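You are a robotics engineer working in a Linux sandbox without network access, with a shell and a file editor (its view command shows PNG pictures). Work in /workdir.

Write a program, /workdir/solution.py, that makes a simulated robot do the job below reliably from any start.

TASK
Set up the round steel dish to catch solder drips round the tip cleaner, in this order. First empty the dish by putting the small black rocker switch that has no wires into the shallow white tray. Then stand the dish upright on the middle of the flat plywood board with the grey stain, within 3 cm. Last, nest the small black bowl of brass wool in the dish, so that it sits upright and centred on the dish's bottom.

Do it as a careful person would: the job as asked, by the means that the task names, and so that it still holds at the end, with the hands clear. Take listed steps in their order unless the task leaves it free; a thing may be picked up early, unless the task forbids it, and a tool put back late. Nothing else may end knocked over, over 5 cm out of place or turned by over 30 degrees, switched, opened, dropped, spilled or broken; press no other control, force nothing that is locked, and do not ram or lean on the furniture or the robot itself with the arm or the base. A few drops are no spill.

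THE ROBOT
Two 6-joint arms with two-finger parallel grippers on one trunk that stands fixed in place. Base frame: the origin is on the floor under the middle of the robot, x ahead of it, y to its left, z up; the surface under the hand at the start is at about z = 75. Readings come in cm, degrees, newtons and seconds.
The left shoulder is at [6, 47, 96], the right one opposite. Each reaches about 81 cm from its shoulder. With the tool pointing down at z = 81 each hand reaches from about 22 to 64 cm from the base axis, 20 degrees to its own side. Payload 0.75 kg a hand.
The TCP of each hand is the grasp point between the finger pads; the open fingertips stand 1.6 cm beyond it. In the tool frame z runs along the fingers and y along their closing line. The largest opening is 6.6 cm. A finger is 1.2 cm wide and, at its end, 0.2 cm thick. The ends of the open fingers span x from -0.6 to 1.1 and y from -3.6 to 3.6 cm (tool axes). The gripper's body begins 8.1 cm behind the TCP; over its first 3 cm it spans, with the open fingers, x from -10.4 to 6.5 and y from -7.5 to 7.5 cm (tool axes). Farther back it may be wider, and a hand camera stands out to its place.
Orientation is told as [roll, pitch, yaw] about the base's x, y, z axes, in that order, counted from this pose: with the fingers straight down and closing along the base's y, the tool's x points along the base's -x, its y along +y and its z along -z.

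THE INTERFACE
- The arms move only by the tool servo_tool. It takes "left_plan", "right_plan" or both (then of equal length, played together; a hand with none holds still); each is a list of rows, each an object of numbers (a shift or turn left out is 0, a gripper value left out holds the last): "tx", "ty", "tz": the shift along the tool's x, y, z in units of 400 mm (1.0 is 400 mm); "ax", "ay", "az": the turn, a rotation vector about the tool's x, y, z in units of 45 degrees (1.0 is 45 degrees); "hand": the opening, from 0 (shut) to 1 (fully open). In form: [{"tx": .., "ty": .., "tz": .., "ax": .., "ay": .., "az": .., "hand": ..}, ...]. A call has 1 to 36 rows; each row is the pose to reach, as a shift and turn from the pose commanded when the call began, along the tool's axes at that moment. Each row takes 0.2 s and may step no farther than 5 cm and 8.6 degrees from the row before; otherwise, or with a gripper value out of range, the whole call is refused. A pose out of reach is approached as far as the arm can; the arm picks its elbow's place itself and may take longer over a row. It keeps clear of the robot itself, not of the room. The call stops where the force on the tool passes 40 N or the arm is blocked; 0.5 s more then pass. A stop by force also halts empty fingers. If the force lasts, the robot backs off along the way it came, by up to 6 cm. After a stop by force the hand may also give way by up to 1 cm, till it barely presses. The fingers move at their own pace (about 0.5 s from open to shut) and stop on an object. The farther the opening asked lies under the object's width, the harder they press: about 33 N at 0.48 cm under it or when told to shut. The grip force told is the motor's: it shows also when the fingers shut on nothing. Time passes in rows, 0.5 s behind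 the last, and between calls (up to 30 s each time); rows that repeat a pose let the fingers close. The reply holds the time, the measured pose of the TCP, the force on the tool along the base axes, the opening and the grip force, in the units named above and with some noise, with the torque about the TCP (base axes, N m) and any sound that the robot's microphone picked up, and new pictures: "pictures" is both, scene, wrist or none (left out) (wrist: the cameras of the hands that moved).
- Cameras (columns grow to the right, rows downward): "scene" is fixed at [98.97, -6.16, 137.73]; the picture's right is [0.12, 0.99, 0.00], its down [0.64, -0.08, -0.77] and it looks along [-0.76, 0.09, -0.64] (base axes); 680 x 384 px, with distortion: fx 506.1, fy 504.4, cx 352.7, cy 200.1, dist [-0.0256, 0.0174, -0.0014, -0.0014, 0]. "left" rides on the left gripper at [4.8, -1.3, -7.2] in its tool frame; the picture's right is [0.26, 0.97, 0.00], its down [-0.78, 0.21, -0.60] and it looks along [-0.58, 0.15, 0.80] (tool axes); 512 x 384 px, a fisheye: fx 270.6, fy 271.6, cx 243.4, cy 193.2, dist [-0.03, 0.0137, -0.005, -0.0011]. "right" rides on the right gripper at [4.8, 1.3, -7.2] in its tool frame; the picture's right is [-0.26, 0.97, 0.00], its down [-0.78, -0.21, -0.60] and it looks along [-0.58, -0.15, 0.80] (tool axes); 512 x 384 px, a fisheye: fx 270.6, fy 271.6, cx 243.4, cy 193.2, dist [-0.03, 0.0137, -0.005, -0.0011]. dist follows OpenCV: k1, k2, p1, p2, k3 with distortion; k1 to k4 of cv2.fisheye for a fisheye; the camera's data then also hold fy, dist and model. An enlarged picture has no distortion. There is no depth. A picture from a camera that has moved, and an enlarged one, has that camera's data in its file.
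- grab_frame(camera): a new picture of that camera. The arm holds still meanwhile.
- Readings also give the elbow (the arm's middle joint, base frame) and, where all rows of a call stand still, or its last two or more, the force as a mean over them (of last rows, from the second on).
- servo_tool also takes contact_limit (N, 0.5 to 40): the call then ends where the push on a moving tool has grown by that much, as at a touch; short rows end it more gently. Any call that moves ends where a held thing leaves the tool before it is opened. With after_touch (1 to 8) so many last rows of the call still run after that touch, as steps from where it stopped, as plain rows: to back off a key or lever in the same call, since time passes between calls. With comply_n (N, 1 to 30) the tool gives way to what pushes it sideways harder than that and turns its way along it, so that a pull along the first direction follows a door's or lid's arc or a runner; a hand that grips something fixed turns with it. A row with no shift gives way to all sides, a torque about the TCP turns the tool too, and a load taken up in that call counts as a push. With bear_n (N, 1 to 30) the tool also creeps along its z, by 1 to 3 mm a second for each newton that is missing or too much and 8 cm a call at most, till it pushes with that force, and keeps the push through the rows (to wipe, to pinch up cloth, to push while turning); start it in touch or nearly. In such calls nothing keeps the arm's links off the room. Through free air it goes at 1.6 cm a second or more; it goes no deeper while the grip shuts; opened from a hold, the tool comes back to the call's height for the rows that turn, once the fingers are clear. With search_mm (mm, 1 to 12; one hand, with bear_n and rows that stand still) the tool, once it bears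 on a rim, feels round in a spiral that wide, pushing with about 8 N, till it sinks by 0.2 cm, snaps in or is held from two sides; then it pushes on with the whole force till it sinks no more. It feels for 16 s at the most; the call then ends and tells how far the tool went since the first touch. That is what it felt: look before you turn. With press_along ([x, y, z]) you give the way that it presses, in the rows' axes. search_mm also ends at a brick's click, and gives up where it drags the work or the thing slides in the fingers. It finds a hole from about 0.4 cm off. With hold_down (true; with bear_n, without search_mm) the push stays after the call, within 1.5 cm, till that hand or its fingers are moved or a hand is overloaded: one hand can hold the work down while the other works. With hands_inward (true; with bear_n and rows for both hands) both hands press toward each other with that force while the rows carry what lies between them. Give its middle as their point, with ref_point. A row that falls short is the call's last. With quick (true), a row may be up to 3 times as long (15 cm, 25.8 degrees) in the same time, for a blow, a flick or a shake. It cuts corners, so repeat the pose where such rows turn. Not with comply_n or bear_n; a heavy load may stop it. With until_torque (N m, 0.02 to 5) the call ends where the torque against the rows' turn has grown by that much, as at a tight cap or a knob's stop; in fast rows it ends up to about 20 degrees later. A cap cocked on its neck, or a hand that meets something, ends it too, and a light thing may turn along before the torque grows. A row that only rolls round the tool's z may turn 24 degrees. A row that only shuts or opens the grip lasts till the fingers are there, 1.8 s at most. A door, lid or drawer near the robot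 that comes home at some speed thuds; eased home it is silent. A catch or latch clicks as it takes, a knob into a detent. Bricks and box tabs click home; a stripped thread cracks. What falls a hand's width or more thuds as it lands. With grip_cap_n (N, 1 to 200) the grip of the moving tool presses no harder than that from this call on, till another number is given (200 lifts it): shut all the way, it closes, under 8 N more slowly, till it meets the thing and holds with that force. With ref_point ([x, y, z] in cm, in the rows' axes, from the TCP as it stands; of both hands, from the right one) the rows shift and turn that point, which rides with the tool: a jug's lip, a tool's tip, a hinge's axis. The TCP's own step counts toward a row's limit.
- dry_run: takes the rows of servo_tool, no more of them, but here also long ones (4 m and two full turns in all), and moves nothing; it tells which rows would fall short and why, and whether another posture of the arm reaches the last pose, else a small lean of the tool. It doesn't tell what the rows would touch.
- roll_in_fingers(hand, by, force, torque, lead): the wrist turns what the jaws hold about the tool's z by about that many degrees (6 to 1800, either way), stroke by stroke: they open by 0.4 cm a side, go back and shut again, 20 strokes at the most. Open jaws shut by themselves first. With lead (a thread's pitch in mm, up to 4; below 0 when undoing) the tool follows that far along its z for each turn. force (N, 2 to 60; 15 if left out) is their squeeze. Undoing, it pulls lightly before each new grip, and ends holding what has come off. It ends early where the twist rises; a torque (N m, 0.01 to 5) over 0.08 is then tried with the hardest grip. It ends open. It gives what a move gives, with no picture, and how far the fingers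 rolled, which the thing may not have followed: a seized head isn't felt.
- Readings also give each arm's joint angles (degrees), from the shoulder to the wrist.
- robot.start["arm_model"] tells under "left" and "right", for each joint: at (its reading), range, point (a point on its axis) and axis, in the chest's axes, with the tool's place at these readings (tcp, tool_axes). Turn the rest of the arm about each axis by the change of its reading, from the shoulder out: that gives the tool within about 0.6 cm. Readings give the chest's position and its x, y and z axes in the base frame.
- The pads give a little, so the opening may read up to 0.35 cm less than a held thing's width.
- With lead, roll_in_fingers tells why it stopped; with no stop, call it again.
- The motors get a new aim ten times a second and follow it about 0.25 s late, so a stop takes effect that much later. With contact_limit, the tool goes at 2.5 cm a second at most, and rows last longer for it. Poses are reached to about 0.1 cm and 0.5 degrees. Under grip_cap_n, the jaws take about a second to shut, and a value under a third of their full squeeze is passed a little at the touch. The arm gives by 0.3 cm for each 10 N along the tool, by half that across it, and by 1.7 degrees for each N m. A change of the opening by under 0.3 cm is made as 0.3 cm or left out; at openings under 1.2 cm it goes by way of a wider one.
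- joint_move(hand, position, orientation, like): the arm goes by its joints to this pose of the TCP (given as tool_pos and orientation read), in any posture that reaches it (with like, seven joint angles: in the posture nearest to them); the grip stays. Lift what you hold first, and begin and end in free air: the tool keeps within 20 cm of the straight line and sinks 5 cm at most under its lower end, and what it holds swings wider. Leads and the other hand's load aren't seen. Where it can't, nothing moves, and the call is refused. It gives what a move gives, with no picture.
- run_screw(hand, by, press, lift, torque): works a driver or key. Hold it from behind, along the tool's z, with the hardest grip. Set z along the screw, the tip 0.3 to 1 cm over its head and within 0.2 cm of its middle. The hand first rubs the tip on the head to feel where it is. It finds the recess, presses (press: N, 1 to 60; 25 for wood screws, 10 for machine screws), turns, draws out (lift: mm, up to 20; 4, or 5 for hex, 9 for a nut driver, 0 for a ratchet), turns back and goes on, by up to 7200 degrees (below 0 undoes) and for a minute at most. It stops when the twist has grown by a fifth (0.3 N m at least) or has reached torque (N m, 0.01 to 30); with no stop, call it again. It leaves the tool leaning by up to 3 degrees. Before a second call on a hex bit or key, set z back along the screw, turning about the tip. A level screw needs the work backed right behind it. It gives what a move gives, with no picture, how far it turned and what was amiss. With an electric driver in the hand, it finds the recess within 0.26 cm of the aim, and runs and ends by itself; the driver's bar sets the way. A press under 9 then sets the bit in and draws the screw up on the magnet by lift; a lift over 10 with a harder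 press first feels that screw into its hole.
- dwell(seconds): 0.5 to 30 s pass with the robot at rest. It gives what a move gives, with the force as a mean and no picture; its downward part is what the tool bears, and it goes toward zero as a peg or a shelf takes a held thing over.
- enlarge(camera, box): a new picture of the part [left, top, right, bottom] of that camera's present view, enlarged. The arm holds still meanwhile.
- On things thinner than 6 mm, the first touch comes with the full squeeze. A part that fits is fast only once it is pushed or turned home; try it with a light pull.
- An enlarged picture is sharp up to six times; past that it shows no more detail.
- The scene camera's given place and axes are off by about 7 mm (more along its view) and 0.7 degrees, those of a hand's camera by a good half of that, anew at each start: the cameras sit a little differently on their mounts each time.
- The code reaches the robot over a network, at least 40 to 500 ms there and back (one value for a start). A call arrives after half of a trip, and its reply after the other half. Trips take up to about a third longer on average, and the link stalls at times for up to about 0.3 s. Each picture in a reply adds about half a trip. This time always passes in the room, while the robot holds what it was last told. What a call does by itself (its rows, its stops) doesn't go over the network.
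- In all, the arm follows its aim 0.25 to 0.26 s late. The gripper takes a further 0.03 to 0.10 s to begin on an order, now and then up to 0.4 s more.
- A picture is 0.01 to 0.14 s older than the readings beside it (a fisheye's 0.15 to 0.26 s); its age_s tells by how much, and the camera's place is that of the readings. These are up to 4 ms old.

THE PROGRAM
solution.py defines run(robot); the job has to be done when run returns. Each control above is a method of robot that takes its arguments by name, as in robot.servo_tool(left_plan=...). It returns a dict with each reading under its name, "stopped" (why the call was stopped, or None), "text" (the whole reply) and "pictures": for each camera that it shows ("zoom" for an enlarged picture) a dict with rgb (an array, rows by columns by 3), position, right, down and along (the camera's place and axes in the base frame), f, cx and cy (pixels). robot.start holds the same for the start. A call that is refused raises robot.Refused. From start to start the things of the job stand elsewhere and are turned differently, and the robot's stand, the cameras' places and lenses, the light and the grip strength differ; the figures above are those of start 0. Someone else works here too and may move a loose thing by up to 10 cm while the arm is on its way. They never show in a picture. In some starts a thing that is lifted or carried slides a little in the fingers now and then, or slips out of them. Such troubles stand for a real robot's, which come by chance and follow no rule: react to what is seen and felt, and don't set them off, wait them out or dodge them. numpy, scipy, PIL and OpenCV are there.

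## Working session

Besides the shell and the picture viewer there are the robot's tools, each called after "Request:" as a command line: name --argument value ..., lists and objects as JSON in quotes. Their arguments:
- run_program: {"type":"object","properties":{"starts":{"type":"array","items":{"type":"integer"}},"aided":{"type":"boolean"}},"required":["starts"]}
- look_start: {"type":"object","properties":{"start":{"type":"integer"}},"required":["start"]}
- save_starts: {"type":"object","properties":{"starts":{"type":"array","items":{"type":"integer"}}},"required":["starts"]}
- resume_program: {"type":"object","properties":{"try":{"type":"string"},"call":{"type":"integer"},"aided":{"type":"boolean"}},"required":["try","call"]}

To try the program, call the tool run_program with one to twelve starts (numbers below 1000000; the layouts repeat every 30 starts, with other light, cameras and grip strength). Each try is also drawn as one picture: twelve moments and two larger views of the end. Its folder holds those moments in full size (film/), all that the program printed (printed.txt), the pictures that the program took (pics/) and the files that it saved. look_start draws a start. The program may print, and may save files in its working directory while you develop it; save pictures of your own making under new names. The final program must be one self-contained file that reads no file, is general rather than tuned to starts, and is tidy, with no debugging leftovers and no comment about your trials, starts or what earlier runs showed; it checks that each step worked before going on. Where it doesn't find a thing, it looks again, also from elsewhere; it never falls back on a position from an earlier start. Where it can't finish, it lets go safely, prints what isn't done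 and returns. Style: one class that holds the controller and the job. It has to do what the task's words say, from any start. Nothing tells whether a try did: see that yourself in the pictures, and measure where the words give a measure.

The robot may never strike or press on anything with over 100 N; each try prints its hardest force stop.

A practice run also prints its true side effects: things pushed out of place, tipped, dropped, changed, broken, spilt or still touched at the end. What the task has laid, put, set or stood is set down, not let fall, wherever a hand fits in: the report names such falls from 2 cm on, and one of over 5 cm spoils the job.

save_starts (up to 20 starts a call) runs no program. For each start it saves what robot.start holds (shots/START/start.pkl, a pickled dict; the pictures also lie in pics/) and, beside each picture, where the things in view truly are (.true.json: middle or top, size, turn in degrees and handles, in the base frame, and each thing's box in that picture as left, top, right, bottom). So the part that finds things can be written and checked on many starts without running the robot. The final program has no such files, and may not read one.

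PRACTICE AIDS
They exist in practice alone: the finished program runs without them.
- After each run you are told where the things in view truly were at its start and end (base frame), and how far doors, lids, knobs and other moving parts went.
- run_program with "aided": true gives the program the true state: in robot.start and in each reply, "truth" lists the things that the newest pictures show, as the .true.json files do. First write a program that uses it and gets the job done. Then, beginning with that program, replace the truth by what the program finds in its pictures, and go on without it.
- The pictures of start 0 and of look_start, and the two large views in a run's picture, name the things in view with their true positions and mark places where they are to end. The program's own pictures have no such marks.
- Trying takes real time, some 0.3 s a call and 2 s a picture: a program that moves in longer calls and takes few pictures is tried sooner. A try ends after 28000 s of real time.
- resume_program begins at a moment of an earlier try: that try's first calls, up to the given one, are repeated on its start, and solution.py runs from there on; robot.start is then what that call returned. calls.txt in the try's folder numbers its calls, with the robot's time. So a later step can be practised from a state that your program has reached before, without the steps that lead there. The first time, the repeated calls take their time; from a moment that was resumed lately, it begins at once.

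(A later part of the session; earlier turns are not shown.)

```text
  [133|43] move left [34.77 -3.43 92.94] lean 18 err [ 0.22 -0.17 -0.53  1.05  0.38  0.31] q [60. 37. 62.  0. 65.  4.] F [-3.2, 6.0, 1.8] w 6.59
  [134|44] see left bowl False 0.14/1.00
  [135|44] move left [ 26.  30. 102.] lean 0 err [ 0.02 -0.12  0.3  -0.81 -0.24 -0.41] q [ 40. -18. 116.   1.  82.   3.] F [7.1, -8.1, 2.1] w 6.59
  [136|45] see scene bowl False 0.28/1.00 0.05/0.56 0.58/0.62
  [137|45] move left [41.86  5.76 92.18] lean 8 err [-0.2   0.13 -0.28  0.57  0.45  0.4 ] q [49. 36. 64.  1. 74.  4.] F [-13.8, 15.6, -3.4] w 6.59
  [138|46] see left bowl None 0.00/0.00 0.28/0.36 0.56/0.29
  [139|46] move left [ 26.  30. 102.] lean 0 err [ 0.01 -0.04  0.19 -0.43 -0.4  -0.51] q [ 40. -18. 117.   1.  82.   3.] F [8.8, -8.8, 1.4] w 6.59
  [140|46] move right [41.5 -4.4 92.3] lean 10 err [-0.01 -0.02 -0.04 -0.49  0.45 -0.43] q [50. 37. 62.  0. 73.  1.] F [-13.6, -17.5, -3.2] w 6.59
  [141|47] see right bowl False 0.00/0.43 0.21/0.31 0.38/0.24
Stopped: I can't find the bowl
  [142|47] move right [ 26. -30. 102.] lean 0 err [-0.13  0.25 -0.13  0.83 -0.44  0.14] q [ 40. -18. 117.   1.  82.   1.] F [9.7, 9.9, 2.4] w 6.59
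switch to tray: done
dish to board: done
bowl to dish: NOT done
TRUE dish-board 1.46 bowl-dish 9.52 switch-tray 0.50 tilts [0, 88, 0] calls 142 pics 48

start 13: the program ran to its end; ended at 287 s after 160 calls; force stops 0; side effects: none; picture: runs/014_start13/film.png
truly, at the start (base frame, cm): spare rocker switch middle [58.0, 5.0, 76.5], turned -90.0 degrees; sleeve tray top [40.6, 18.3, 75.4], turned 3.0 degrees; steel dish middle [58.0, 5.0, 77.0], turned -90.0 degrees; plywood offcut middle [38.8, -6.9, 75.9], turned -176.0 degrees; brass wool tip cleaner middle [60.1, -9.8, 76.4], turned -156.0 degrees; sleeve tray middle [40.6, 18.3, 75.8], turned 3.0 degrees; wooden stick middle [36.0, 36.0, 75.2], turned -76.0 degrees; spare switch rocker middle [58.0, 5.0, 77.6], turned to -8.0 degrees (shut -8.0, open 8.0); pliers handle middle [41.8, 49.0, 75.5], turned to 41.0 degrees (shut 0.0, open 44.0); soldering iron rest middle [60.0, 42.9, 77.7], turned -86.0 degrees; tape measure middle [71.0, 8.0, 78.3], turned -80.0 degrees
truly, at the end (base frame, cm): spare rocker switch middle [41.5, 20.4, 76.4], turned 172.0 degrees; sleeve tray top [41.1, 18.5, 75.4], turned 2.0 degrees; steel dish middle [38.6, -7.3, 78.8], turned -123.0 degrees; plywood offcut middle [38.8, -6.9, 75.9], turned -176.0 degrees; brass wool tip cleaner middle [38.7, -7.1, 78.6], turned -149.0 degrees; wooden stick middle [36.0, 36.0, 75.2], turned -76.0 degrees; spare switch rocker middle [41.6, 21.4, 76.6], turned to -8.0 degrees (shut -8.0, open 8.0); sleeve tray middle [41.1, 18.5, 75.8], turned 2.0 degrees; pliers handle middle [41.8, 49.0, 75.5], turned to 41.0 degrees (shut 0.0, open 44.0); flat-nose pliers middle [42.4, 55.1, 75.6], turned -90.0 degrees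; wired rocker switch middle [29.8, 62.8, 75.9], turned -36.0 degrees; hinged desk lid middle [50.0, -53.0, 72.9], turned to -0.0 degrees (shut 0.0, open 80.0)
truly, parts that move: spare switch rocker turns from -8 (shut) to 8 (open) degrees: -8 at the start, -8 to -8 on the way, -8 at the end; pliers handle turns from 0 (shut) to 44 (open) degrees: 41 at the start, 41 to 41 on the way, 41 at the end; wired switch rocker turns from -8 (shut) to 8 (open) degrees: -8 at the start, -8 to -8 on the way, -8 at the end; hinged desk lid turns from 0 (shut) to 80 (open) degrees: -0 at the start, -0 to -0 on the way, -0 at the end
0.58(5) 0.22(7) 0.16(9) 0.10(10) -0.02(11) -0.30(11) err [ 0.1   0.05 -0.3  -0.05  0.    0.08] q [50. 33. 98. -1. 25.  4.] F [-6.0, -10.3, 10.7] w 6.08
  [144|43] grip right 6.6 200 -> 6.4 0.0
  [145|43] move right [37.52 -8.6  86.  ] lean 24 err [-0.46 -0.11 -0.87 -0.56  1.01 -0.56] q [ 51.  23. 104.   0.  31.   4.] F [9.3, 12.4, -5.0] w 6.59
  [146|43] grip right 6.6 200 -> 6.59 0.0
   ## truth dish [38.8, -7.0, 78.8] -> [38.6, -7.3, 78.8] tilt 0
   ## truth bowl [39.4, -7.0, 84.1] -> [38.7, -7.1, 78.6] tilt 0
  [147|44] see right board None 0.60/0.54 0.60/0.54 0.60/0.54
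  [147|44] see right dish True 0.95/0.82 [38.74 -7.06 76.81] tilt 0 off [0.14 0.24 0.06] true tilt 0
  [147|44] see right bowl True 1.00/1.00 [38.83 -6.97 77.3 ] tilt 0 off [0.13 0.13 0.1 ] true tilt 0
  [147|44] DONE bowl [0.1  0.09 0.49]
  [148|44] move right [ 26. -30. 102.] lean 0 err [ 0.08 -0.18 -0.05  0.57 -0.65  0.3 ] q [ 40. -18. 118.   0.  80.   0.] F [3.8, 5.1, -2.7] w 6.59
  [149|45] see scene board True 0.95/1.00 [39.05 -6.77 75.  ] tilt 0 off [ 0.25  0.13 -0.  ] true tilt 0
  [150|46] see scene tray None 0.50/1.00 0.50/1.00 0.50/1.00
  [151|47] see scene tray None 0.50/1.00 0.50/1.00 0.50/1.00
  [152|47] move left [37.13 21.2  92.03] lean 3 err [-0.17  0.08 -0.42  0.96  0.8  -0.34] q [ 40.  12. 102.   1.  64.  -0.] F [-12.3, 9.0, -0.7] w 6.56
  [153|48] see left tray None 0.50/1.00 0.47/0.98 0.47/0.98
  [154|48] move left [ 26.  30. 102.] lean 0 err [ 0.18 -0.11  0.16 -0.44 -0.37  0.23] q [ 40. -18. 116.   1.  82.  -0.] F [8.5, -6.9, 0.9] w 6.56
  [155|48] move right [34.7   6.47 93.99] lean 26 err [ 0.04 -0.26 -0.4  -1.36  0.59 -0.49] q [61. 36. 63. -0. 56.  1.] F [-12.5, -23.1, -4.9] w 6.59
  [156|49] see right tray True 0.73/1.00 [40.92 18.77 75.01] tilt 0 off [-0.18  0.27  0.01] true tilt 0
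  [157|50] see scene dish True 0.92/1.00 [39.02 -7.19 76.81] tilt 0 off [0.42 0.11 0.06] true tilt 0
  [158|51] see scene bowl True 0.94/1.00 [39.05 -7.06 77.3 ] tilt 0 off [0.34 0.04 0.1 ] true tilt 0
  [159|52] see scene switch True 0.57/1.00 0.38/1.00 0.38/1.00 0.42/1.00 0.75/1.00 0.53/1.00 0.61/1.00 0.58/1.00 0.54/1.00 0.49/1.00 [41.74 19.52 76.35] tilt 86 off [0.32 0.26 0.03] true tilt 82
  [160|52] move right [ 26. -30. 102.] lean 0 err [ 0.05  0.18  0.38  1.34 -0.79  0.31] q [ 40. -19. 117.   1.  81.   0.] F [7.0, 6.4, 0.5] w 6.59
switch to tray: done
dish to board: done
bowl to dish: done
TRUE dish-board 0.45 bowl-dish 0.22 switch-tray 1.94 tilts [0, 0, 82] calls 160 pics 53

start 14: the program ran to its end; ended at 213 s after 130 calls; force stops 0; side effects: none; picture: runs/014_start14/film.png
truly, at the start (base frame, cm): spare rocker switch middle [53.0, 5.0, 76.5], turned -90.0 degrees; sleeve tray top [32.7, 21.2, 75.4], turned 117.0 degrees; steel dish middle [53.0, 5.0, 77.0], turned -90.0 degrees; plywood offcut middle [33.3, -2.6, 75.9], turned -62.0 degrees; brass wool tip cleaner middle [52.3, -14.2, 76.4], turned -41.0 degrees; sleeve tray middle [32.7, 21.2, 75.8], turned 117.0 degrees; wooden stick middle [31.0, 36.0, 75.2], turned -76.0 degrees; spare switch rocker middle [53.0, 5.0, 77.6], turned to -8.0 degrees (shut -8.0, open 8.0); pliers handle middle [36.8, 49.0, 75.5], turned to 41.0 degrees (shut 0.0, open 44.0); soldering iron rest middle [55.0, 43.0, 77.7], turned -86.0 degrees; tape measure middle [66.0, 8.0, 78.3], turned -80.0 degrees; light bar middle [65.5, 34.5, 75.5], turned -90.0 degrees; flat-nose pliers middle [37.4, 55.1, 75.6], turned -90.0 degrees; sponge middle [66.0, -14.0, 76.6]
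truly, at the end (base frame, cm): spare rocker switch middle [32.0, 22.1, 76.5], turned -139.0 degrees; sleeve tray top [32.7, 21.2, 75.4], turned 117.0 degrees; steel dish middle [33.5, -2.7, 78.8], turned -144.0 degrees; plywood offcut middle [33.3, -2.6, 75.9], turned -62.0 degrees; brass wool tip cleaner middle [33.6, -2.7, 78.6], turned -16.0 degrees; spare switch rocker middle [32.0, 22.1, 77.6], turned to -8.0 degrees (shut -8.0, open 8.0); wooden stick middle [31.0, 36.0, 75.2], turned -76.0 degrees; sleeve tray middle [32.7, 21.2, 75.8], turned 117.0 degrees; pliers handle middle [36.8, 49.0, 75.5], turned to 41.0 degrees (shut 0.0, open 44.0); flat-nose pliers middle [37.4, 55.1, 75.6], turned -90.0 degrees; wired rocker switch middle [24.8, 62.8, 75.9], turned -36.0 degrees; soldering iron rest middle [55.0, 43.0, 77.7], turned -86.0 degrees; hinged desk lid middle [45.0, -53.0, 72.9], turned to -0.0 degrees (shut 0.0, open 80.0)
truly, parts that move: spare switch rocker turns from -8 (shut) to 8 (open) degrees: -8 at the start, -8 to -8 on the way, -8 at the end; pliers handle turns from 0 (shut) to 44 (open) degrees: 41 at the start, 41 to 41 on the way, 41 at the end; wired switch rocker turns from -8 (shut) to 8 (open) degrees: -8 at the start, -8 to -8 on the way, -8 at the end; hinged desk lid turns from 0 (shut) to 80 (open) degrees: -0 at the start, -0 to -0 on the way, -0 at the end; lid stay tube turns from -5 (shut) to 60 (open) degrees: -0.1 at the start, -0.1 to -0.1 on the way, -0.1 at the end
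.95/0.76 slid [-0.06  0.02  0.02 -1.03 -0.37  0.02] tilt 1.2 off [ 0.45 -0.13  0.06] true tilt 0
  [112|39] see right dish None 0.00/0.00
  [113|40] see scene dish True 0.76/0.32 [34.12 -3.03 77.14] tilt 0 off [ 0.63 -0.33  0.39] true tilt 0
  [114|40] carry True [33.92 -2.34 80.67] err [ 0.05 -0.25  4.93 -0.4  -0.14 -0.36] q [57. 41. 67.  3. 75.  0.] F [-3.0, -5.4, -7.2] w 6.02
  [115|41] hold bowl 1.00/0.75 slid [ 0.05 -0.04 -0.05  1.54  0.19  0.01] tilt 1.9 off [ 0.43 -0.23  0.23] true tilt 1
  [115|41] see right dish True 0.97/0.54 [33.87 -2.88 76.87] tilt 0 off [ 0.37 -0.18  0.12] true tilt 0
  [115|41] trim True 0 err [-0.08 -0.01  0.   -1.34 -1.37 -0.35] q [57. 41. 67.  3. 75.  0.] F [-3.0, -5.4, -7.2] w 6.02
  [116|41] move right [34.05 -2.58 81.05] lean 1 err [-0.05  0.18 -0.28 -0.08  0.05  0.46] q [56. 45. 69.  5. 68. -2.] F [-2.6, -2.4, 2.7] w 5.95
  [120|41] touch True 0.42(3) 0.20(7) -0.01(8) -0.01(6) -0.03(7) err [ 0.02  0.04 -0.03  0.06 -0.11  0.33] q [56. 45. 70.  5. 67. -2.] F [-11.5, -12.2, 6.6] w 5.95
  [121|41] grip right 6.6 200 -> 6.59 0.1
  [122|41] move right [34.34 -2.82 86.  ] lean 1 err [-0.06 -0.43 -0.19 -0.36  0.24 -0.07] q [56. 40. 68.  4. 75. -2.] F [-2.0, -2.3, -8.3] w 6.59
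  [123|41] grip right 6.6 200 -> 6.59 0.1
   ## truth bowl [33.4, -2.7, 83.7] -> [33.6, -2.7, 78.6] tilt 0
  [124|42] see right board True 0.79/0.61 [33.73 -2.81 75.01] tilt 0 off [ 0.43 -0.21  0.01] true tilt 0
  [124|42] see right dish True 1.00/0.82 [33.93 -2.91 76.87] tilt 0 off [ 0.43 -0.21  0.12] true tilt 0
  [124|42] see right bowl True 0.99/1.00 [34.09 -2.94 77.29] tilt 0 off [ 0.49 -0.24  0.09] true tilt 0
  [124|42] DONE bowl [ 0.16 -0.03  0.42]
  [125|42] move right [ 26. -30. 102.] lean 0 err [ 0.01  0.21 -0.12  0.38  0.02  0.21] q [ 39. -18. 116.   4.  83.   1.] F [8.9, 9.1, 2.7] w 6.59
  [126|43] see scene board True 0.95/1.00 [33.76 -2.78 75.01] tilt 0 off [ 0.46 -0.18  0.01] true tilt 0
  [127|44] see scene tray True 1.00/1.00 [33.09 21.19 75.  ] tilt 0 off [ 0.39 -0.01 -0.  ] true tilt 0
  [128|45] see scene dish True 0.85/1.00 [34.09 -3.08 76.87] tilt 0 off [ 0.59 -0.38  0.12] true tilt 0
  [129|46] see scene bowl True 0.93/1.00 [34.17 -3.03 77.29] tilt 0 off [ 0.57 -0.33  0.09] true tilt 0
  [130|47] see scene switch True 0.96/1.00 [32.45 22.1  75.41] tilt 0 off [0.45 0.   0.06] true tilt 0
switch to tray: done
dish to board: done
bowl to dish: done
TRUE dish-board 0.22 bowl-dish 0.10 switch-tray 1.14 tilts [0, 0, 0] calls 130 pics 48

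start 15: the program ran to its end; ended at 279 s after 134 calls; force stops 0; side effects: none; picture: runs/014_start15/film.png
truly, at the start (base frame, cm): spare rocker switch middle [58.0, 10.0, 76.5], turned -90.0 degrees; sleeve tray top [43.3, 20.4, 75.4], turned 98.0 degrees; steel dish middle [58.0, 10.0, 77.0], turned -90.0 degrees; plywood offcut middle [38.3, -3.8, 75.9], turned -6.0 degrees; brass wool tip cleaner middle [58.9, -11.4, 76.4], turned 167.0 degrees; sleeve tray middle [43.3, 20.4, 75.8], turned 98.0 degrees; wooden stick middle [36.0, 41.0, 75.2], turned -76.0 degrees; spare switch rocker middle [58.0, 10.0, 77.6], turned to -8.0 degrees (shut -8.0, open 8.0); pliers handle middle [41.8, 54.0, 75.5], turned to 41.0 degrees (shut 0.0, open 44.0); soldering iron rest middle [60.0, 47.9, 77.7], turned -86.0 degrees; tape measure middle [71.0, 13.0, 78.3], turned -80.0 degrees
truly, at the end (base frame, cm): spare rocker switch middle [42.7, 20.4, 76.5], turned -90.0 degrees; sleeve tray top [43.3, 20.4, 75.4], turned 98.0 degrees; steel dish middle [37.7, -4.4, 78.8], turned -133.0 degrees; plywood offcut middle [38.3, -3.8, 75.9], turned -6.0 degrees; brass wool tip cleaner middle [37.8, -4.2, 78.6], turned 178.0 degrees; wooden stick middle [36.0, 41.0, 75.2], turned -76.0 degrees; spare switch rocker middle [42.7, 20.4, 77.6], turned to -8.0 degrees (shut -8.0, open 8.0); sleeve tray middle [43.3, 20.4, 75.8], turned 98.0 degrees; pliers handle middle [41.8, 54.0, 75.5], turned to 41.0 degrees (shut 0.0, open 44.0); hinged desk lid middle [50.0, -48.0, 72.9], turned to -0.0 degrees (shut 0.0, open 80.0); flat-nose pliers middle [42.4, 60.1, 75.6], turned -90.0 degrees
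truly, parts that move: spare switch rocker turns from -8 (shut) to 8 (open) degrees: -8 at the start, -8 to -8 on the way, -8 at the end; pliers handle turns from 0 (shut) to 44 (open) degrees: 41 at the start, 41 to 41 on the way, 41 at the end; wired switch rocker turns from -8 (shut) to 8 (open) degrees: -8 at the start, -8 to -8 on the way, -8 at the end; hinged desk lid turns from 0 (shut) to 80 (open) degrees: -0 at the start, -0 to -0 on the way, -0 at the end; lid stay tube turns from -5 (shut) to 60 (open) degrees: -0.1 at the start, -0.1 to -0.1 on the way, -0.1 at the end
12 0.51] true tilt 0
  [114|39] carry True [37.96 -3.54 81.08] err [ 0.24 -0.03  4.77 -0.32 -0.27 -0.26] q [54. 32. 85. -3. 44.  8.] F [12.4, 15.1, -5.6] w 6.01
  [115|40] hold bowl 0.98/0.74 slid [ 0.02 -0.06 -0.03  1.12 -0.14 -0.38] tilt 1.6 off [-0.5   0.25  0.06] true tilt 0
  [115|40] see right dish True 0.94/0.46 [37.73 -3.77 76.7 ] tilt 0 off [-0.47  0.23 -0.05] true tilt 0
  [116|40] trim True 1 err [-0.02  0.03 -0.01 -1.48 -0.43  0.05] q [54. 32. 85. -3. 45.  7.] F [10.9, 14.8, -7.1] w 6.01
  [117|40] move right [37.79 -3.73 81.19] lean 19 err [-0.07  0.1   0.29  0.39  0.27  0.2 ] q [53. 36. 88.  0. 37.  5.] F [0.9, 2.4, 4.8] w 6.01
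  [123|40] touch True 0.99(5) 0.53(5) 0.21(5) 0.20(10) 0.04(10) 0.02(11) 0.02(14) err [ 0.09  0.14  0.02  0.36 -0.35  0.22] q [53. 37. 88. -1. 35.  6.] F [4.3, 4.4, 14.4] w 6.01
  [124|40] grip right 6.6 200 -> 6.6 0.0
  [125|40] move right [36.74 -5.12 86.  ] lean 19 err [-0.87 -0.59 -1.37  0.87 -0.52 -0.13] q [54. 28. 96. -1. 36.  6.] F [10.1, 13.7, -7.5] w 6.6
  [126|40] grip right 6.6 200 -> 6.6 0.1
   ## truth dish [38.2, -4.0, 78.8] -> [37.7, -4.4, 78.8] tilt 0
   ## truth bowl [38.7, -3.9, 83.8] -> [37.8, -4.2, 78.6] tilt 0
  [127|41] see right board True 0.67/0.64 [38.03 -3.55 75.  ] tilt 0 off [-0.27  0.25 -0.  ] true tilt 0
  [127|41] see right dish True 0.97/0.81 [37.31 -4.24 76.74] tilt 0 off [-0.39  0.16 -0.01] true tilt 0
  [127|41] see right bowl True 0.92/1.00 [37.42 -4.04 77.25] tilt 0 off [-0.38  0.16  0.05] true tilt 0
  [127|41] DONE bowl [0.11 0.19 0.51]
  [128|41] move right [35.57 -6.12 86.  ] lean 20 err [-0.09 -0.1  -0.26  0.    0.    0.01] q [54. 25. 98. -1. 37.  6.] F [9.9, 12.6, -6.5] w 6.6
  [129|41] move right [ 26. -30. 102.] lean 0 err [-0.52 -0.5  -1.04  0.6  -0.55 -0.07] q [ 40. -19. 120.  -0.  79.  -0.] F [9.1, 9.7, 1.8] w 6.6
  [130|42] see scene board True 1.00/1.00 [38.13 -3.59 75.  ] tilt 0 off [-0.17  0.21 -0.  ] true tilt 0
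  [131|43] see scene tray True 1.00/1.00 [42.74 20.76 75.02] tilt 0 off [-0.56  0.36  0.02] true tilt 0
  [132|44] see scene dish True 0.69/1.00 [37.64 -4.16 76.74] tilt 0 off [-0.06  0.24 -0.01] true tilt 0
  [133|45] see scene bowl True 0.90/1.00 [37.77 -4.04 77.24] tilt 0 off [-0.03  0.16  0.04] true tilt 0
  [134|46] see scene switch True 0.90/1.00 [42.16 20.78 75.41] tilt 0 off [-0.54  0.38  0.06] true tilt 0
switch to tray: done
dish to board: done
bowl to dish: done
TRUE dish-board 0.85 bowl-dish 0.22 switch-tray 0.60 tilts [0, 0, 0] calls 134 pics 47

start 16: the program ran to its end; ended at 231 s after 139 calls; force stops 0; side effects: none; picture: runs/014_start16/film.png
truly, at the start (base frame, cm): spare rocker switch middle [53.0, 10.0, 76.5], turned -90.0 degrees; sleeve tray top [37.2, 23.8, 75.4], turned 131.0 degrees; steel dish middle [53.0, 10.0, 77.0], turned -90.0 degrees; plywood offcut middle [32.9, 6.7, 75.9], turned 174.0 degrees; brass wool tip cleaner middle [52.2, -9.2, 76.4], turned 13.0 degrees; spare switch rocker middle [53.0, 10.0, 77.6], turned to -8.0 degrees (shut -8.0, open 8.0); sleeve tray middle [37.2, 23.8, 75.8], turned 131.0 degrees; sponge middle [66.0, -9.0, 76.6]; wooden stick middle [31.0, 41.0, 75.2], turned -76.0 degrees; wax tin middle [66.0, 2.0, 76.0], turned -90.0 degrees; tape measure middle [66.0, 13.0, 78.3], turned -80.0 degrees
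truly, at the end (base frame, cm): spare rocker switch middle [36.9, 23.9, 76.5], turned -91.0 degrees; sleeve tray top [37.2, 23.8, 75.4], turned 131.0 degrees; steel dish middle [33.0, 6.5, 78.8], turned -68.0 degrees; plywood offcut middle [32.9, 6.7, 75.9], turned 174.0 degrees; brass wool tip cleaner middle [33.0, 6.6, 78.6], turned 34.0 degrees; spare switch rocker middle [36.9, 23.9, 77.6], turned to -8.0 degrees (shut -8.0, open 8.0); wooden stick middle [31.0, 41.0, 75.2], turned -76.0 degrees; sleeve tray middle [37.2, 23.8, 75.8], turned 131.0 degrees; pliers handle middle [36.8, 54.0, 75.5], turned to 41.0 degrees (shut 0.0, open 44.0); hinged desk lid middle [45.0, -48.0, 72.9], turned to -0.0 degrees (shut 0.0, open 80.0); soldering iron rest middle [55.0, 47.9, 77.7], turned -86.0 degrees
truly, parts that move: spare switch rocker turns from -8 (shut) to 8 (open) degrees: -8 at the start, -8 to -8 on the way, -8 at the end; pliers handle turns from 0 (shut) to 44 (open) degrees: 41 at the start, 41 to 41 on the way, 41 at the end; hinged desk lid turns from 0 (shut) to 80 (open) degrees: -0 at the start, -0 to -0 on the way, -0 at the end; lid stay tube turns from -5 (shut) to 60 (open) degrees: -0.1 at the start, -0.1 to -0.1 on the way, -0.1 at the end
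  [121|38] hold bowl 1.00/0.72 slid [ 0.02  0.    0.01 -0.29 -0.23  0.04] tilt 0.8 off [ 0.13 -0.52  0.12] true tilt 0
  [121|38] see right dish None 0.00/0.00
  [122|39] see scene dish True 0.82/1.00 [33.14  6.26 76.79] tilt 0 off [ 0.24 -0.24  0.04] true tilt 0
  [123|39] carry True [33.11  6.37 80.11] err [ 0.21 -0.03  4.57 -0.3  -0.5  -0.  ] q [62. 54. 44.  3. 74. -8.] F [6.0, 10.7, 4.6] w 5.95
  [124|40] hold bowl 1.00/0.72 slid [-0.02 -0.07 -0.02  1.3   0.   -0.17] tilt 1.9 off [ 0.26 -0.37  0.18] true tilt 1
  [124|40] see right dish True 0.97/0.42 [33.11  6.1  76.81] tilt 0 off [ 0.21 -0.4   0.06] true tilt 0
  [125|40] trim True 1 err [ 0.05  0.02 -0.01 -1.26 -1.27 12.11] q [62. 54. 44.  4. 75. -8.] F [-6.8, -14.7, -0.8] w 5.95
  [126|40] move right [33.14  6.19 80.8 ] lean 7 err [-0.06  0.18  0.15  0.18  0.03  0.28] q [62. 56. 48.  4. 69.  4.] F [4.3, 7.2, 3.6] w 5.95
  [129|40] touch True 0.85(4) 0.26(4) 0.21(3) 0.18(6) err [ 0.13  0.12  0.18  0.48  0.09 -0.42] q [62. 56. 49.  4. 67.  4.] F [-14.0, -25.4, 6.4] w 5.95
  [130|40] grip right 6.6 200 -> 6.6 0.0
  [131|40] move right [32.87  5.47 86.  ] lean 7 err [-0.08  0.01  0.09  0.1  -0.03 -0.04] q [62. 50. 49.  4. 73.  4.] F [4.3, 8.7, -6.5] w 6.6
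  [132|40] grip right 6.6 200 -> 6.6 0.0
   ## truth bowl [33.1, 6.6, 83.0] -> [33.0, 6.6, 78.6] tilt 0
  [133|41] see right board True 0.84/0.57 [33.17  6.31 75.01] tilt 0 off [ 0.27 -0.39  0.01] true tilt 0
  [133|41] see right dish True 0.97/0.83 [33.17  6.05 76.84] tilt 0 off [ 0.17 -0.45  0.09] true tilt 0
  [133|41] see right bowl True 0.99/1.00 [33.26  6.17 77.33] tilt 0 off [ 0.26 -0.43  0.13] true tilt 0
  [133|41] DONE bowl [0.09 0.12 0.49]
  [134|41] move right [ 26. -30. 102.] lean 0 err [ 0.09 -0.06 -0.11  0.72 -0.51  0.47] q [ 39. -18. 117.   4.  80.   0.] F [9.4, 9.7, 3.3] w 6.6
  [135|42] see scene board True 0.91/1.00 [33.13  6.32 75.  ] tilt 0 off [ 0.23 -0.38  0.  ] true tilt 0
  [136|43] see scene tray True 0.91/1.00 [37.43 23.32 75.02] tilt 0 off [ 0.23 -0.48  0.02] true tilt 0
  [137|44] see scene dish True 0.94/1.00 [33.27  6.22 76.85] tilt 0 off [ 0.28 -0.28  0.1 ] true tilt 0
  [138|45] see scene bowl True 0.97/1.00 [33.35  6.35 77.33] tilt 0 off [ 0.35 -0.25  0.13] true tilt 0
  [139|46] see scene switch True 1.00/1.00 [37.07 23.48 75.42] tilt 0 off [ 0.17 -0.42  0.07] true tilt 0
switch to tray: done
dish to board: done
bowl to dish: done
TRUE dish-board 0.22 bowl-dish 0.10 switch-tray 0.32 tilts [0, 0, 0] calls 139 pics 47

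start 17: the program ran to its end; ended at 230 s after 149 calls; force stops 0; side effects: none; picture: runs/014_start17/film.png
truly, at the start (base frame, cm): spare rocker switch middle [53.0, 10.0, 76.5], turned -90.0 degrees; sleeve tray top [40.8, 20.7, 75.4], turned 94.0 degrees; steel dish middle [53.0, 10.0, 77.0], turned -90.0 degrees; plywood offcut middle [35.1, -9.8, 75.9], turned -175.0 degrees; brass wool tip cleaner middle [52.4, -7.3, 76.4], turned -101.0 degrees; sleeve tray middle [40.8, 20.7, 75.8], turned 94.0 degrees; wooden stick middle [31.0, 41.0, 75.2], turned -76.0 degrees; spare switch rocker middle [53.0, 10.0, 77.6], turned to -8.0 degrees (shut -8.0, open 8.0); tape measure middle [66.0, 13.0, 78.3], turned -80.0 degrees; soldering iron rest middle [55.0, 48.0, 77.7], turned -86.0 degrees; pliers handle middle [36.8, 54.0, 75.5], turned to 41.0 degrees (shut 0.0, open 44.0); light bar middle [65.5, 39.5, 75.5], turned -90.0 degrees; wax tin middle [66.0, 2.0, 76.0], turned -90.0 degrees; flat-nose pliers middle [37.4, 60.1, 75.6], turned -90.0 degrees
truly, at the end (base frame, cm): spare rocker switch middle [40.3, 21.0, 76.5], turned -93.0 degrees; sleeve tray top [40.8, 20.8, 75.4], turned 94.0 degrees; steel dish middle [34.8, -10.3, 78.8], turned -107.0 degrees; plywood offcut middle [35.1, -9.8, 75.9], turned -175.0 degrees; brass wool tip cleaner middle [34.8, -10.2, 78.6], turned -94.0 degrees; wooden stick middle [31.0, 41.0, 75.2], turned -76.0 degrees; spare switch rocker middle [40.3, 21.0, 77.6], turned to -8.0 degrees (shut -8.0, open 8.0); sleeve tray middle [40.8, 20.8, 75.8], turned 94.0 degrees; pliers handle middle [36.8, 54.0, 75.5], turned to 41.0 degrees (shut 0.0, open 44.0); hinged desk lid middle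 [45.0, -48.0, 72.9], turned to -0.0 degrees (shut 0.0, open 80.0); flat-nose pliers middle [37.4, 60.1, 75.6], turned -90.0 degrees; soldering iron rest middle [55.0, 48.0, 77.7], turned -86.0 degrees; wired switch rocker middle [24.2, 67.1, 76.5], turned to -8.0 degrees (shut -8.0, open 8.0)
truly, parts that move: spare switch rocker turns from -8 (shut) to 8 (open) degrees: -8 at the start, -8 to -8 on the way, -8 at the end; pliers handle turns from 0 (shut) to 44 (open) degrees: 41 at the start, 41 to 41 on the way, 41 at the end; hinged desk lid turns from 0 (shut) to 80 (open) degrees: -0 at the start, -0 to -0 on the way, -0 at the end; lid stay tube turns from -5 (shut) to 60 (open) degrees: -0.1 at the start, -0.1 to -0.1 on the way, -0.1 at the end; wired switch rocker turns from -8 (shut) to 8 (open) degrees: -8 at the start, -8 to -8 on the way, -8 at the end
0.45/0.40
  [129|39] carry True [35.74 -9.74 80.31] err [ 0.1  -0.13  4.68 -0.44 -0.11  0.05] q [53. 26. 97. -6. 47.  2.] F [11.0, 14.7, -5.6] w 6.09
  [130|40] hold bowl 1.00/0.72 slid [-0.06 -0.05 -0.08  1.3  -0.01 -0.26] tilt 1.7 off [0.47 0.25 0.08] true tilt 0
  [130|40] see right dish True 1.00/0.43 [35.54 -9.67 76.75] tilt 0 off [0.44 0.23 0.  ] true tilt 0
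  [131|40] trim True 1 err [-0.04  0.   -0.02 -0.79 -0.66  0.37] q [53. 26. 97. -5. 46.  2.] F [11.6, 14.6, -5.1] w 6.09
  [132|40] move right [35.65 -9.63 80.87] lean 12 err [-0.01  0.21  0.21  0.32 -0.32  0.39] q [53. 30. 99. -3. 40.  0.] F [1.2, 2.2, 5.5] w 6.09
  [138|40] touch True 0.91(6) 0.56(4) 0.23(6) 0.20(9) 0.09(10) 0.06(12) -0.27(10) err [-0.01  0.04 -0.27  0.08  0.05 -0.24] q [53. 31. 99. -3. 39.  1.] F [-2.7, -5.4, 10.5] w 6.09
  [139|40] grip right 6.6 200 -> 6.47 0.1
  [140|40] move right [ 34.78 -10.73  86.  ] lean 11 err [-0.37 -0.38 -1.17 -1.    1.14  0.1 ] q [ 53.  24. 101.  -3.  47.   1.] F [4.6, 8.4, -7.7] w 6.61
  [141|40] grip right 6.6 200 -> 6.61 0.1
   ## truth dish [35.1, -9.9, 78.8] -> [34.8, -10.3, 78.8] tilt 0
   ## truth bowl [35.3, -10.2, 83.3] -> [34.8, -10.2, 78.6] tilt 0
  [142|41] see right board True 0.88/0.57 [35.49 -9.51 74.99] tilt 0 off [ 0.39  0.29 -0.01] true tilt 0
  [142|41] see right dish True 1.00/0.81 [35.19 -9.98 76.69] tilt 0 off [ 0.39  0.32 -0.06] true tilt 0
  [142|41] see right bowl True 1.00/1.00 [35.26 -9.93 77.23] tilt 0 off [0.46 0.27 0.03] true tilt 0
  [142|41] DONE bowl [0.06 0.05 0.54]
  [143|41] move right [ 34.31 -11.28  86.  ] lean 10 err [-0.08 -0.15 -0.27 -0.33  0.22  0.09] q [ 53.  22. 101.  -3.  49.   1.] F [-1.5, 0.4, -9.8] w 6.61
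  [144|41] move right [ 26. -30. 102.] lean 0 err [ 0.09  0.02  0.42  0.89 -0.85  0.11] q [ 42. -18. 117.  -5.  81.  -2.] F [9.5, 9.5, 2.9] w 6.61
  [145|42] see scene board True 0.95/1.00 [35.51 -9.55 74.98] tilt 0 off [ 0.41  0.25 -0.02] true tilt 0
  [146|43] see scene tray True 0.71/1.00 [41.22 20.78 75.01] tilt 0 off [ 0.42 -0.02  0.01] true tilt 0
  [147|44] see scene dish True 0.99/1.00 [35.28 -9.92 76.7 ] tilt 0 off [ 0.48  0.38 -0.05] true tilt 0
  [148|45] see scene bowl True 0.93/1.00 [35.35 -9.86 77.23] tilt 0 off [0.55 0.34 0.03] true tilt 0
  [149|46] see scene switch True 0.93/1.00 [40.81 21.12 75.41] tilt 0 off [0.51 0.12 0.06] true tilt 0
switch to tray: done
dish to board: done
bowl to dish: done
TRUE dish-board 0.58 bowl-dish 0.10 switch-tray 0.54 tilts [0, 0, 0] calls 149 pics 47

start 18: the program ran to its end; ended at 317 s after 150 calls; force stops 0; side effects: none; picture: runs/014_start18/film.png
truly, at the start (base frame, cm): spare rocker switch middle [53.0, 5.0, 76.5], turned -90.0 degrees; sleeve tray top [30.0, 15.4, 75.4], turned 119.0 degrees; steel dish middle [53.0, 5.0, 77.0], turned -90.0 degrees; plywood offcut middle [35.3, -9.9, 75.9], turned -76.0 degrees; brass wool tip cleaner middle [55.4, -16.2, 76.4], turned -102.0 degrees; sleeve tray middle [30.0, 15.4, 75.8], turned 119.0 degrees; spare switch rocker middle [53.0, 5.0, 77.6], turned to -8.0 degrees (shut -8.0, open 8.0); sponge middle [66.0, -14.0, 76.6]; wooden stick middle [31.0, 36.0, 75.2], turned -76.0 degrees; wax tin middle [66.0, -3.0, 76.0], turned -90.0 degrees; tape measure middle [66.0, 8.0, 78.3], turned -80.0 degrees; pliers handle middle [36.8, 49.0, 75.5], turned to 41.0 degrees (shut 0.0, open 44.0); hinged desk lid middle [45.0, -53.0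, 72.9], turned to -0.0 degrees (shut 0.0, open 80.0)
truly, at the end (base frame, cm): spare rocker switch middle [29.7, 15.5, 76.5], turned -90.0 degrees; sleeve tray top [30.0, 15.4, 75.4], turned 119.0 degrees; steel dish middle [35.0, -10.1, 78.8], turned -107.0 degrees; plywood offcut middle [35.3, -9.9, 75.9], turned -76.0 degrees; brass wool tip cleaner middle [35.1, -10.0, 78.6], turned -91.0 degrees; wooden stick middle [31.0, 36.0, 75.2], turned -76.0 degrees; spare switch rocker middle [29.8, 15.5, 77.6], turned to -8.0 degrees (shut -8.0, open 8.0); sleeve tray middle [30.0, 15.4, 75.8], turned 119.0 degrees; pliers handle middle [36.8, 49.0, 75.5], turned to 41.0 degrees (shut 0.0, open 44.0); flat-nose pliers middle [37.4, 55.1, 75.6], turned -90.0 degrees; soldering iron rest middle [55.0, 42.9, 77.7], turned -86.0 degrees; hinged desk lid middle [45.0, -53.0, 72.9], turned to -0.0 degrees (shut 0.0, open 80.0)
truly, parts that move: spare switch rocker turns from -8 (shut) to 8 (open) degrees: -8 at the start, -8 to -8 on the way, -8 at the end; pliers handle turns from 0 (shut) to 44 (open) degrees: 41 at the start, 41 to 41 on the way, 41 at the end; hinged desk lid turns from 0 (shut) to 80 (open) degrees: -0 at the start, -0 to -0 on the way, -0 at the end; wired switch rocker turns from -8 (shut) to 8 (open) degrees: -8 at the start, -8 to -8 on the way, -8 at the end
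 hold bowl 0.60/0.74 0.69/0.76 0.69/0.72 1.00/0.72 slid [-0.06 -0.02 -0.14 -0.39 -0.22 -0.13] tilt 0.2 off [0.44 0.66 0.15] true tilt 0
  [129|39] see right dish None 0.00/0.00
  [130|40] see scene dish True 0.82/1.00 [35.63 -9.28 77.06] tilt 0 off [0.53 0.72 0.31] true tilt 0
  [131|40] carry True [35.52 -9.5  80.33] err [ 0.24 -0.02  4.96 -0.06 -0.54 -0.36] q [51. 27. 93.  0. 55.  7.] F [13.4, 16.0, -3.6] w 6.08
  [132|41] hold bowl 0.65/0.75 0.63/0.75 0.48/0.69 0.96/0.74 slid [ 0.08 -0.1   0.07  1.41  0.38 -0.28] tilt 1.9 off [0.39 0.44 0.34] true tilt 1
  [132|41] see right dish True 0.80/0.36 [35.41 -9.52 76.93] tilt 0 off [0.31 0.48 0.18] true tilt 0
  [135|41] trim True 3 err [-0.02 -0.03  0.03 -0.98 -1.13 -0.03] q [51. 27. 93.  1. 54.  7.] F [6.8, 5.8, -4.4] w 6.08
  [136|41] move right [35.53 -9.42 80.98] lean 8 err [ 0.12  0.25  0.03  0.45 -0.3   0.18] q [50. 32. 95.  3. 47.  5.] F [2.8, 4.8, 4.2] w 6.08
  [140|41] touch True 0.73(4) 0.35(4) 0.20(8) 0.13(10) 0.10(10) err [ 0.1   0.1   0.1   0.36 -0.41 -0.3 ] q [50. 32. 95.  2. 46.  6.] F [-5.7, -4.9, 9.5] w 6.06
  [141|41] grip right 6.6 200 -> 6.57 0.1
  [142|41] move right [ 34.95 -10.19  86.  ] lean 8 err [-0.13 -0.38 -0.47 -0.67  0.69 -0.81] q [50. 25. 95.  2. 55.  6.] F [-1.8, -4.1, -9.7] w 6.59
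  [143|41] grip right 6.6 200 -> 6.59 0.1
   ## truth bowl [35.3, -10.1, 83.4] -> [35.1, -10.0, 78.6] tilt 0
  [144|42] see right board None 0.53/0.61 0.53/0.61 0.53/0.61
  [144|42] see right dish True 1.00/0.82 [35.35 -9.53 76.91] tilt 0 off [0.35 0.57 0.16] true tilt 0
  [144|42] see right bowl True 0.97/1.00 [35.39 -9.47 77.42] tilt 0 off [0.29 0.53 0.22] true tilt 0
  [144|42] DONE bowl [0.03 0.06 0.5 ]
  [145|42] move right [ 26. -30. 102.] lean 0 err [-0.02  0.08  0.34  1.06 -0.91  0.74] q [ 39. -19. 117.   3.  83.   0.] F [8.8, 9.3, 3.5] w 6.59
  [146|43] see scene board True 0.86/1.00 [35.6  -9.55 75.  ] tilt 0 off [0.3  0.35 0.  ] true tilt 0
  [147|44] see scene tray True 0.79/1.00 [29.74 15.54 75.03] tilt 0 off [-0.26  0.14  0.03] true tilt 0
  [148|45] see scene dish True 0.83/1.00 [35.51 -9.45 76.92] tilt 0 off [0.51 0.65 0.17] true tilt 0
  [149|46] see scene bowl True 0.90/1.00 [35.55 -9.39 77.42] tilt 0 off [0.45 0.61 0.22] true tilt 0
  [150|47] see scene switch True 0.93/1.00 [29.53 15.64 75.42] tilt 0 off [-0.17  0.14  0.07] true tilt 0
switch to tray: done
dish to board: done
bowl to dish: done
TRUE dish-board 0.36 bowl-dish 0.14 switch-tray 0.32 tilts [0, 0, 0] calls 150 pics 48

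start 19: the program ran to its end; ended at 275 s after 177 calls; force stops 0; side effects: none; picture: runs/014_start19/film.png
truly, at the start (base frame, cm): spare rocker switch middle [53.0, -5.0, 76.5], turned -90.0 degrees; sleeve tray top [41.1, 14.1, 75.4], turned -9.0 degrees; steel dish middle [53.0, -5.0, 77.0], turned -90.0 degrees; plywood offcut middle [32.6, -11.5, 75.9], turned -109.0 degrees; brass wool tip cleaner middle [53.9, -20.3, 76.4], turned 154.0 degrees; sleeve tray middle [41.1, 14.1, 75.8], turned -9.0 degrees; wooden stick middle [31.0, 26.0, 75.2], turned -76.0 degrees; spare switch rocker middle [53.0, -5.0, 77.6], turned to -8.0 degrees (shut -8.0, open 8.0); pliers handle middle [36.8, 39.0, 75.5], turned to 41.0 degrees (shut 0.0, open 44.0); soldering iron rest middle [55.0, 33.0, 77.7], turned -86.0 degrees; flat-nose pliers middle [37.4, 45.1, 75.6], turned -90.0 degrees; light bar middle [65.5, 24.5, 75.5], turned -90.0 degrees; tape measure middle [66.0, -2.0, 78.3], turned -80.0 degrees; wax tin middle [66.0, -13.0, 76.0], turned -90.0 degrees; sponge middle [66.0, -24.0, 76.6]
truly, at the end (base frame, cm): spare rocker switch middle [40.9, 14.1, 76.5], turned -75.0 degrees; sleeve tray top [41.1, 14.1, 75.4], turned -9.0 degrees; steel dish middle [35.7, -8.3, 78.8], turned -136.0 degrees; plywood offcut middle [36.0, -8.6, 75.9], turned -109.0 degrees; brass wool tip cleaner middle [36.0, -8.3, 78.6], turned -177.0 degrees; wooden stick middle [31.0, 26.0, 75.2], turned -76.0 degrees; pliers handle middle [36.8, 39.0, 75.5], turned to 41.0 degrees (shut 0.0, open 44.0); spare switch rocker middle [40.9, 14.1, 77.6], turned to -8.0 degrees (shut -8.0, open 8.0); flat-nose pliers middle [37.4, 45.1, 75.6], turned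 -90.0 degrees; wired switch rocker middle [24.2, 52.1, 76.5], turned to -8.0 degrees (shut -8.0, open 8.0); sleeve tray middle [41.1, 14.1, 75.8], turned -9.0 degrees; wired rocker switch middle [24.8, 52.8, 75.9], turned -36.0 degrees; soldering iron rest middle [55.0, 33.0, 77.7], turned -86.0 degrees
truly, parts that move: spare switch rocker turns from -8 (shut) to 8 (open) degrees: -8 at the start, -8 to -8 on the way, -8 at the end; pliers handle turns from 0 (shut) to 44 (open) degrees: 41 at the start, 41 to 41 on the way, 41 at the end; wired switch rocker turns from -8 (shut) to 8 (open) degrees: -8 at the start, -8 to -8 on the way, -8 at the end; hinged desk lid turns from 0 (shut) to 80 (open) degrees: -0 at the start, -0 to -0 on the way, -0 at the end
8|50] move right [ 53.75 -19.76  81.3 ] lean 0 err [ 0.24 -0.05  0.25  0.25 -0.66 -0.09] q [29. 49. 60. -0. 70. -5.] F [10.9, 6.4, -8.6] w 6.06
  [159|50] carry True [35.62 -8.02 80.68] err [ 0.19 -0.09  4.84 -0.23 -0.26 -0.13] q [ 56.  31.  86. -11.  59.  -0.] F [13.4, 18.9, -4.7] w 6.06
  [160|51] hold bowl 0.74/0.79 slid [-0.06  0.   -0.01 -0.1  -0.5   0.08] tilt 0.5 off [-0.59  0.3  -0.22] true tilt 10
  [160|51] see right dish True 0.80/0.32 [35.52 -8.25 76.84] tilt 0 off [-0.38  0.25  0.09] true tilt 0
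  [162|51] trim True 2 err [ 0.02 -0.02 -0.06  0.39 -0.61 -0.04] q [ 56.  31.  86. -11.  58.  -0.] F [10.6, 15.5, -5.1] w 6.06
  [163|51] move right [35.63 -8.05 81.38] lean 9 err [-0.21  0.28  0.23  0.4   0.04  0.56] q [ 56.  35.  87. -11.  54.   0.] F [2.2, 4.4, 5.8] w 6.06
  [167|51] touch True 0.93(6) 0.29(3) 0.22(7) 0.16(9) 0.14(10) err [ 0.21  0.16  0.14  0.6  -0.44 -0.18] q [ 56.  36.  87. -12.  52.   1.] F [6.2, 4.8, 10.3] w 6.06
  [168|51] grip right 6.6 200 -> 6.57 0.1
  [169|51] move right [34.72 -7.84 86.  ] lean 9 err [-0.4  -0.54 -0.74 -0.86  0.96  0.08] q [ 57.  30.  87. -10.  60.   0.] F [-0.5, -2.4, -9.9] w 6.6
  [170|51] grip right 6.6 200 -> 6.6 0.1
   ## truth dish [35.9, -8.5, 78.8] -> [35.7, -8.3, 78.8] tilt 0
   ## truth bowl [36.3, -8.6, 83.7] -> [36.0, -8.3, 78.6] tilt 0
  [171|52] see right board True 0.80/0.54 [35.62 -8.4  75.  ] tilt 0 off [-0.38  0.2   0.  ] true tilt 0
  [171|52] see right dish True 1.00/0.82 [35.25 -8.14 76.81] tilt 0 off [-0.45  0.16  0.06] true tilt 0
  [171|52] see right bowl True 1.00/1.00 [35.63 -8.11 77.32] tilt 0 off [-0.37  0.19  0.12] true tilt 0
  [171|52] DONE bowl [0.38 0.03 0.5 ]
  [172|52] move right [ 26. -30. 102.] lean 0 err [ 0.07  0.33  0.28  0.4  -0.78  0.2 ] q [ 41. -18. 116.  -1.  80.  -1.] F [10.0, 10.8, 3.6] w 6.6
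  [173|53] see scene board True 0.91/1.00 [35.61 -8.28 75.  ] tilt 0 off [-0.39  0.32 -0.  ] true tilt 0
  [174|54] see scene tray True 0.59/1.00 0.75/1.00 [40.55 14.39 75.  ] tilt 0 off [-0.55  0.29 -0.  ] true tilt 0
  [175|55] see scene dish True 0.76/1.00 [35.41 -7.82 76.82] tilt 0 off [-0.29  0.48  0.07] true tilt 0
  [176|56] see scene bowl True 0.96/1.00 [35.77 -7.8  77.31] tilt 0 off [-0.23  0.5   0.11] true tilt 0
  [177|57] see scene switch True 0.97/1.00 [40.43 14.42 75.41] tilt 0 off [-0.47  0.32  0.06] true tilt 0
switch to tray: done
dish to board: done
bowl to dish: done
TRUE dish-board 0.42 bowl-dish 0.30 switch-tray 0.20 tilts [0, 0, 0] calls 177 pics 58
```

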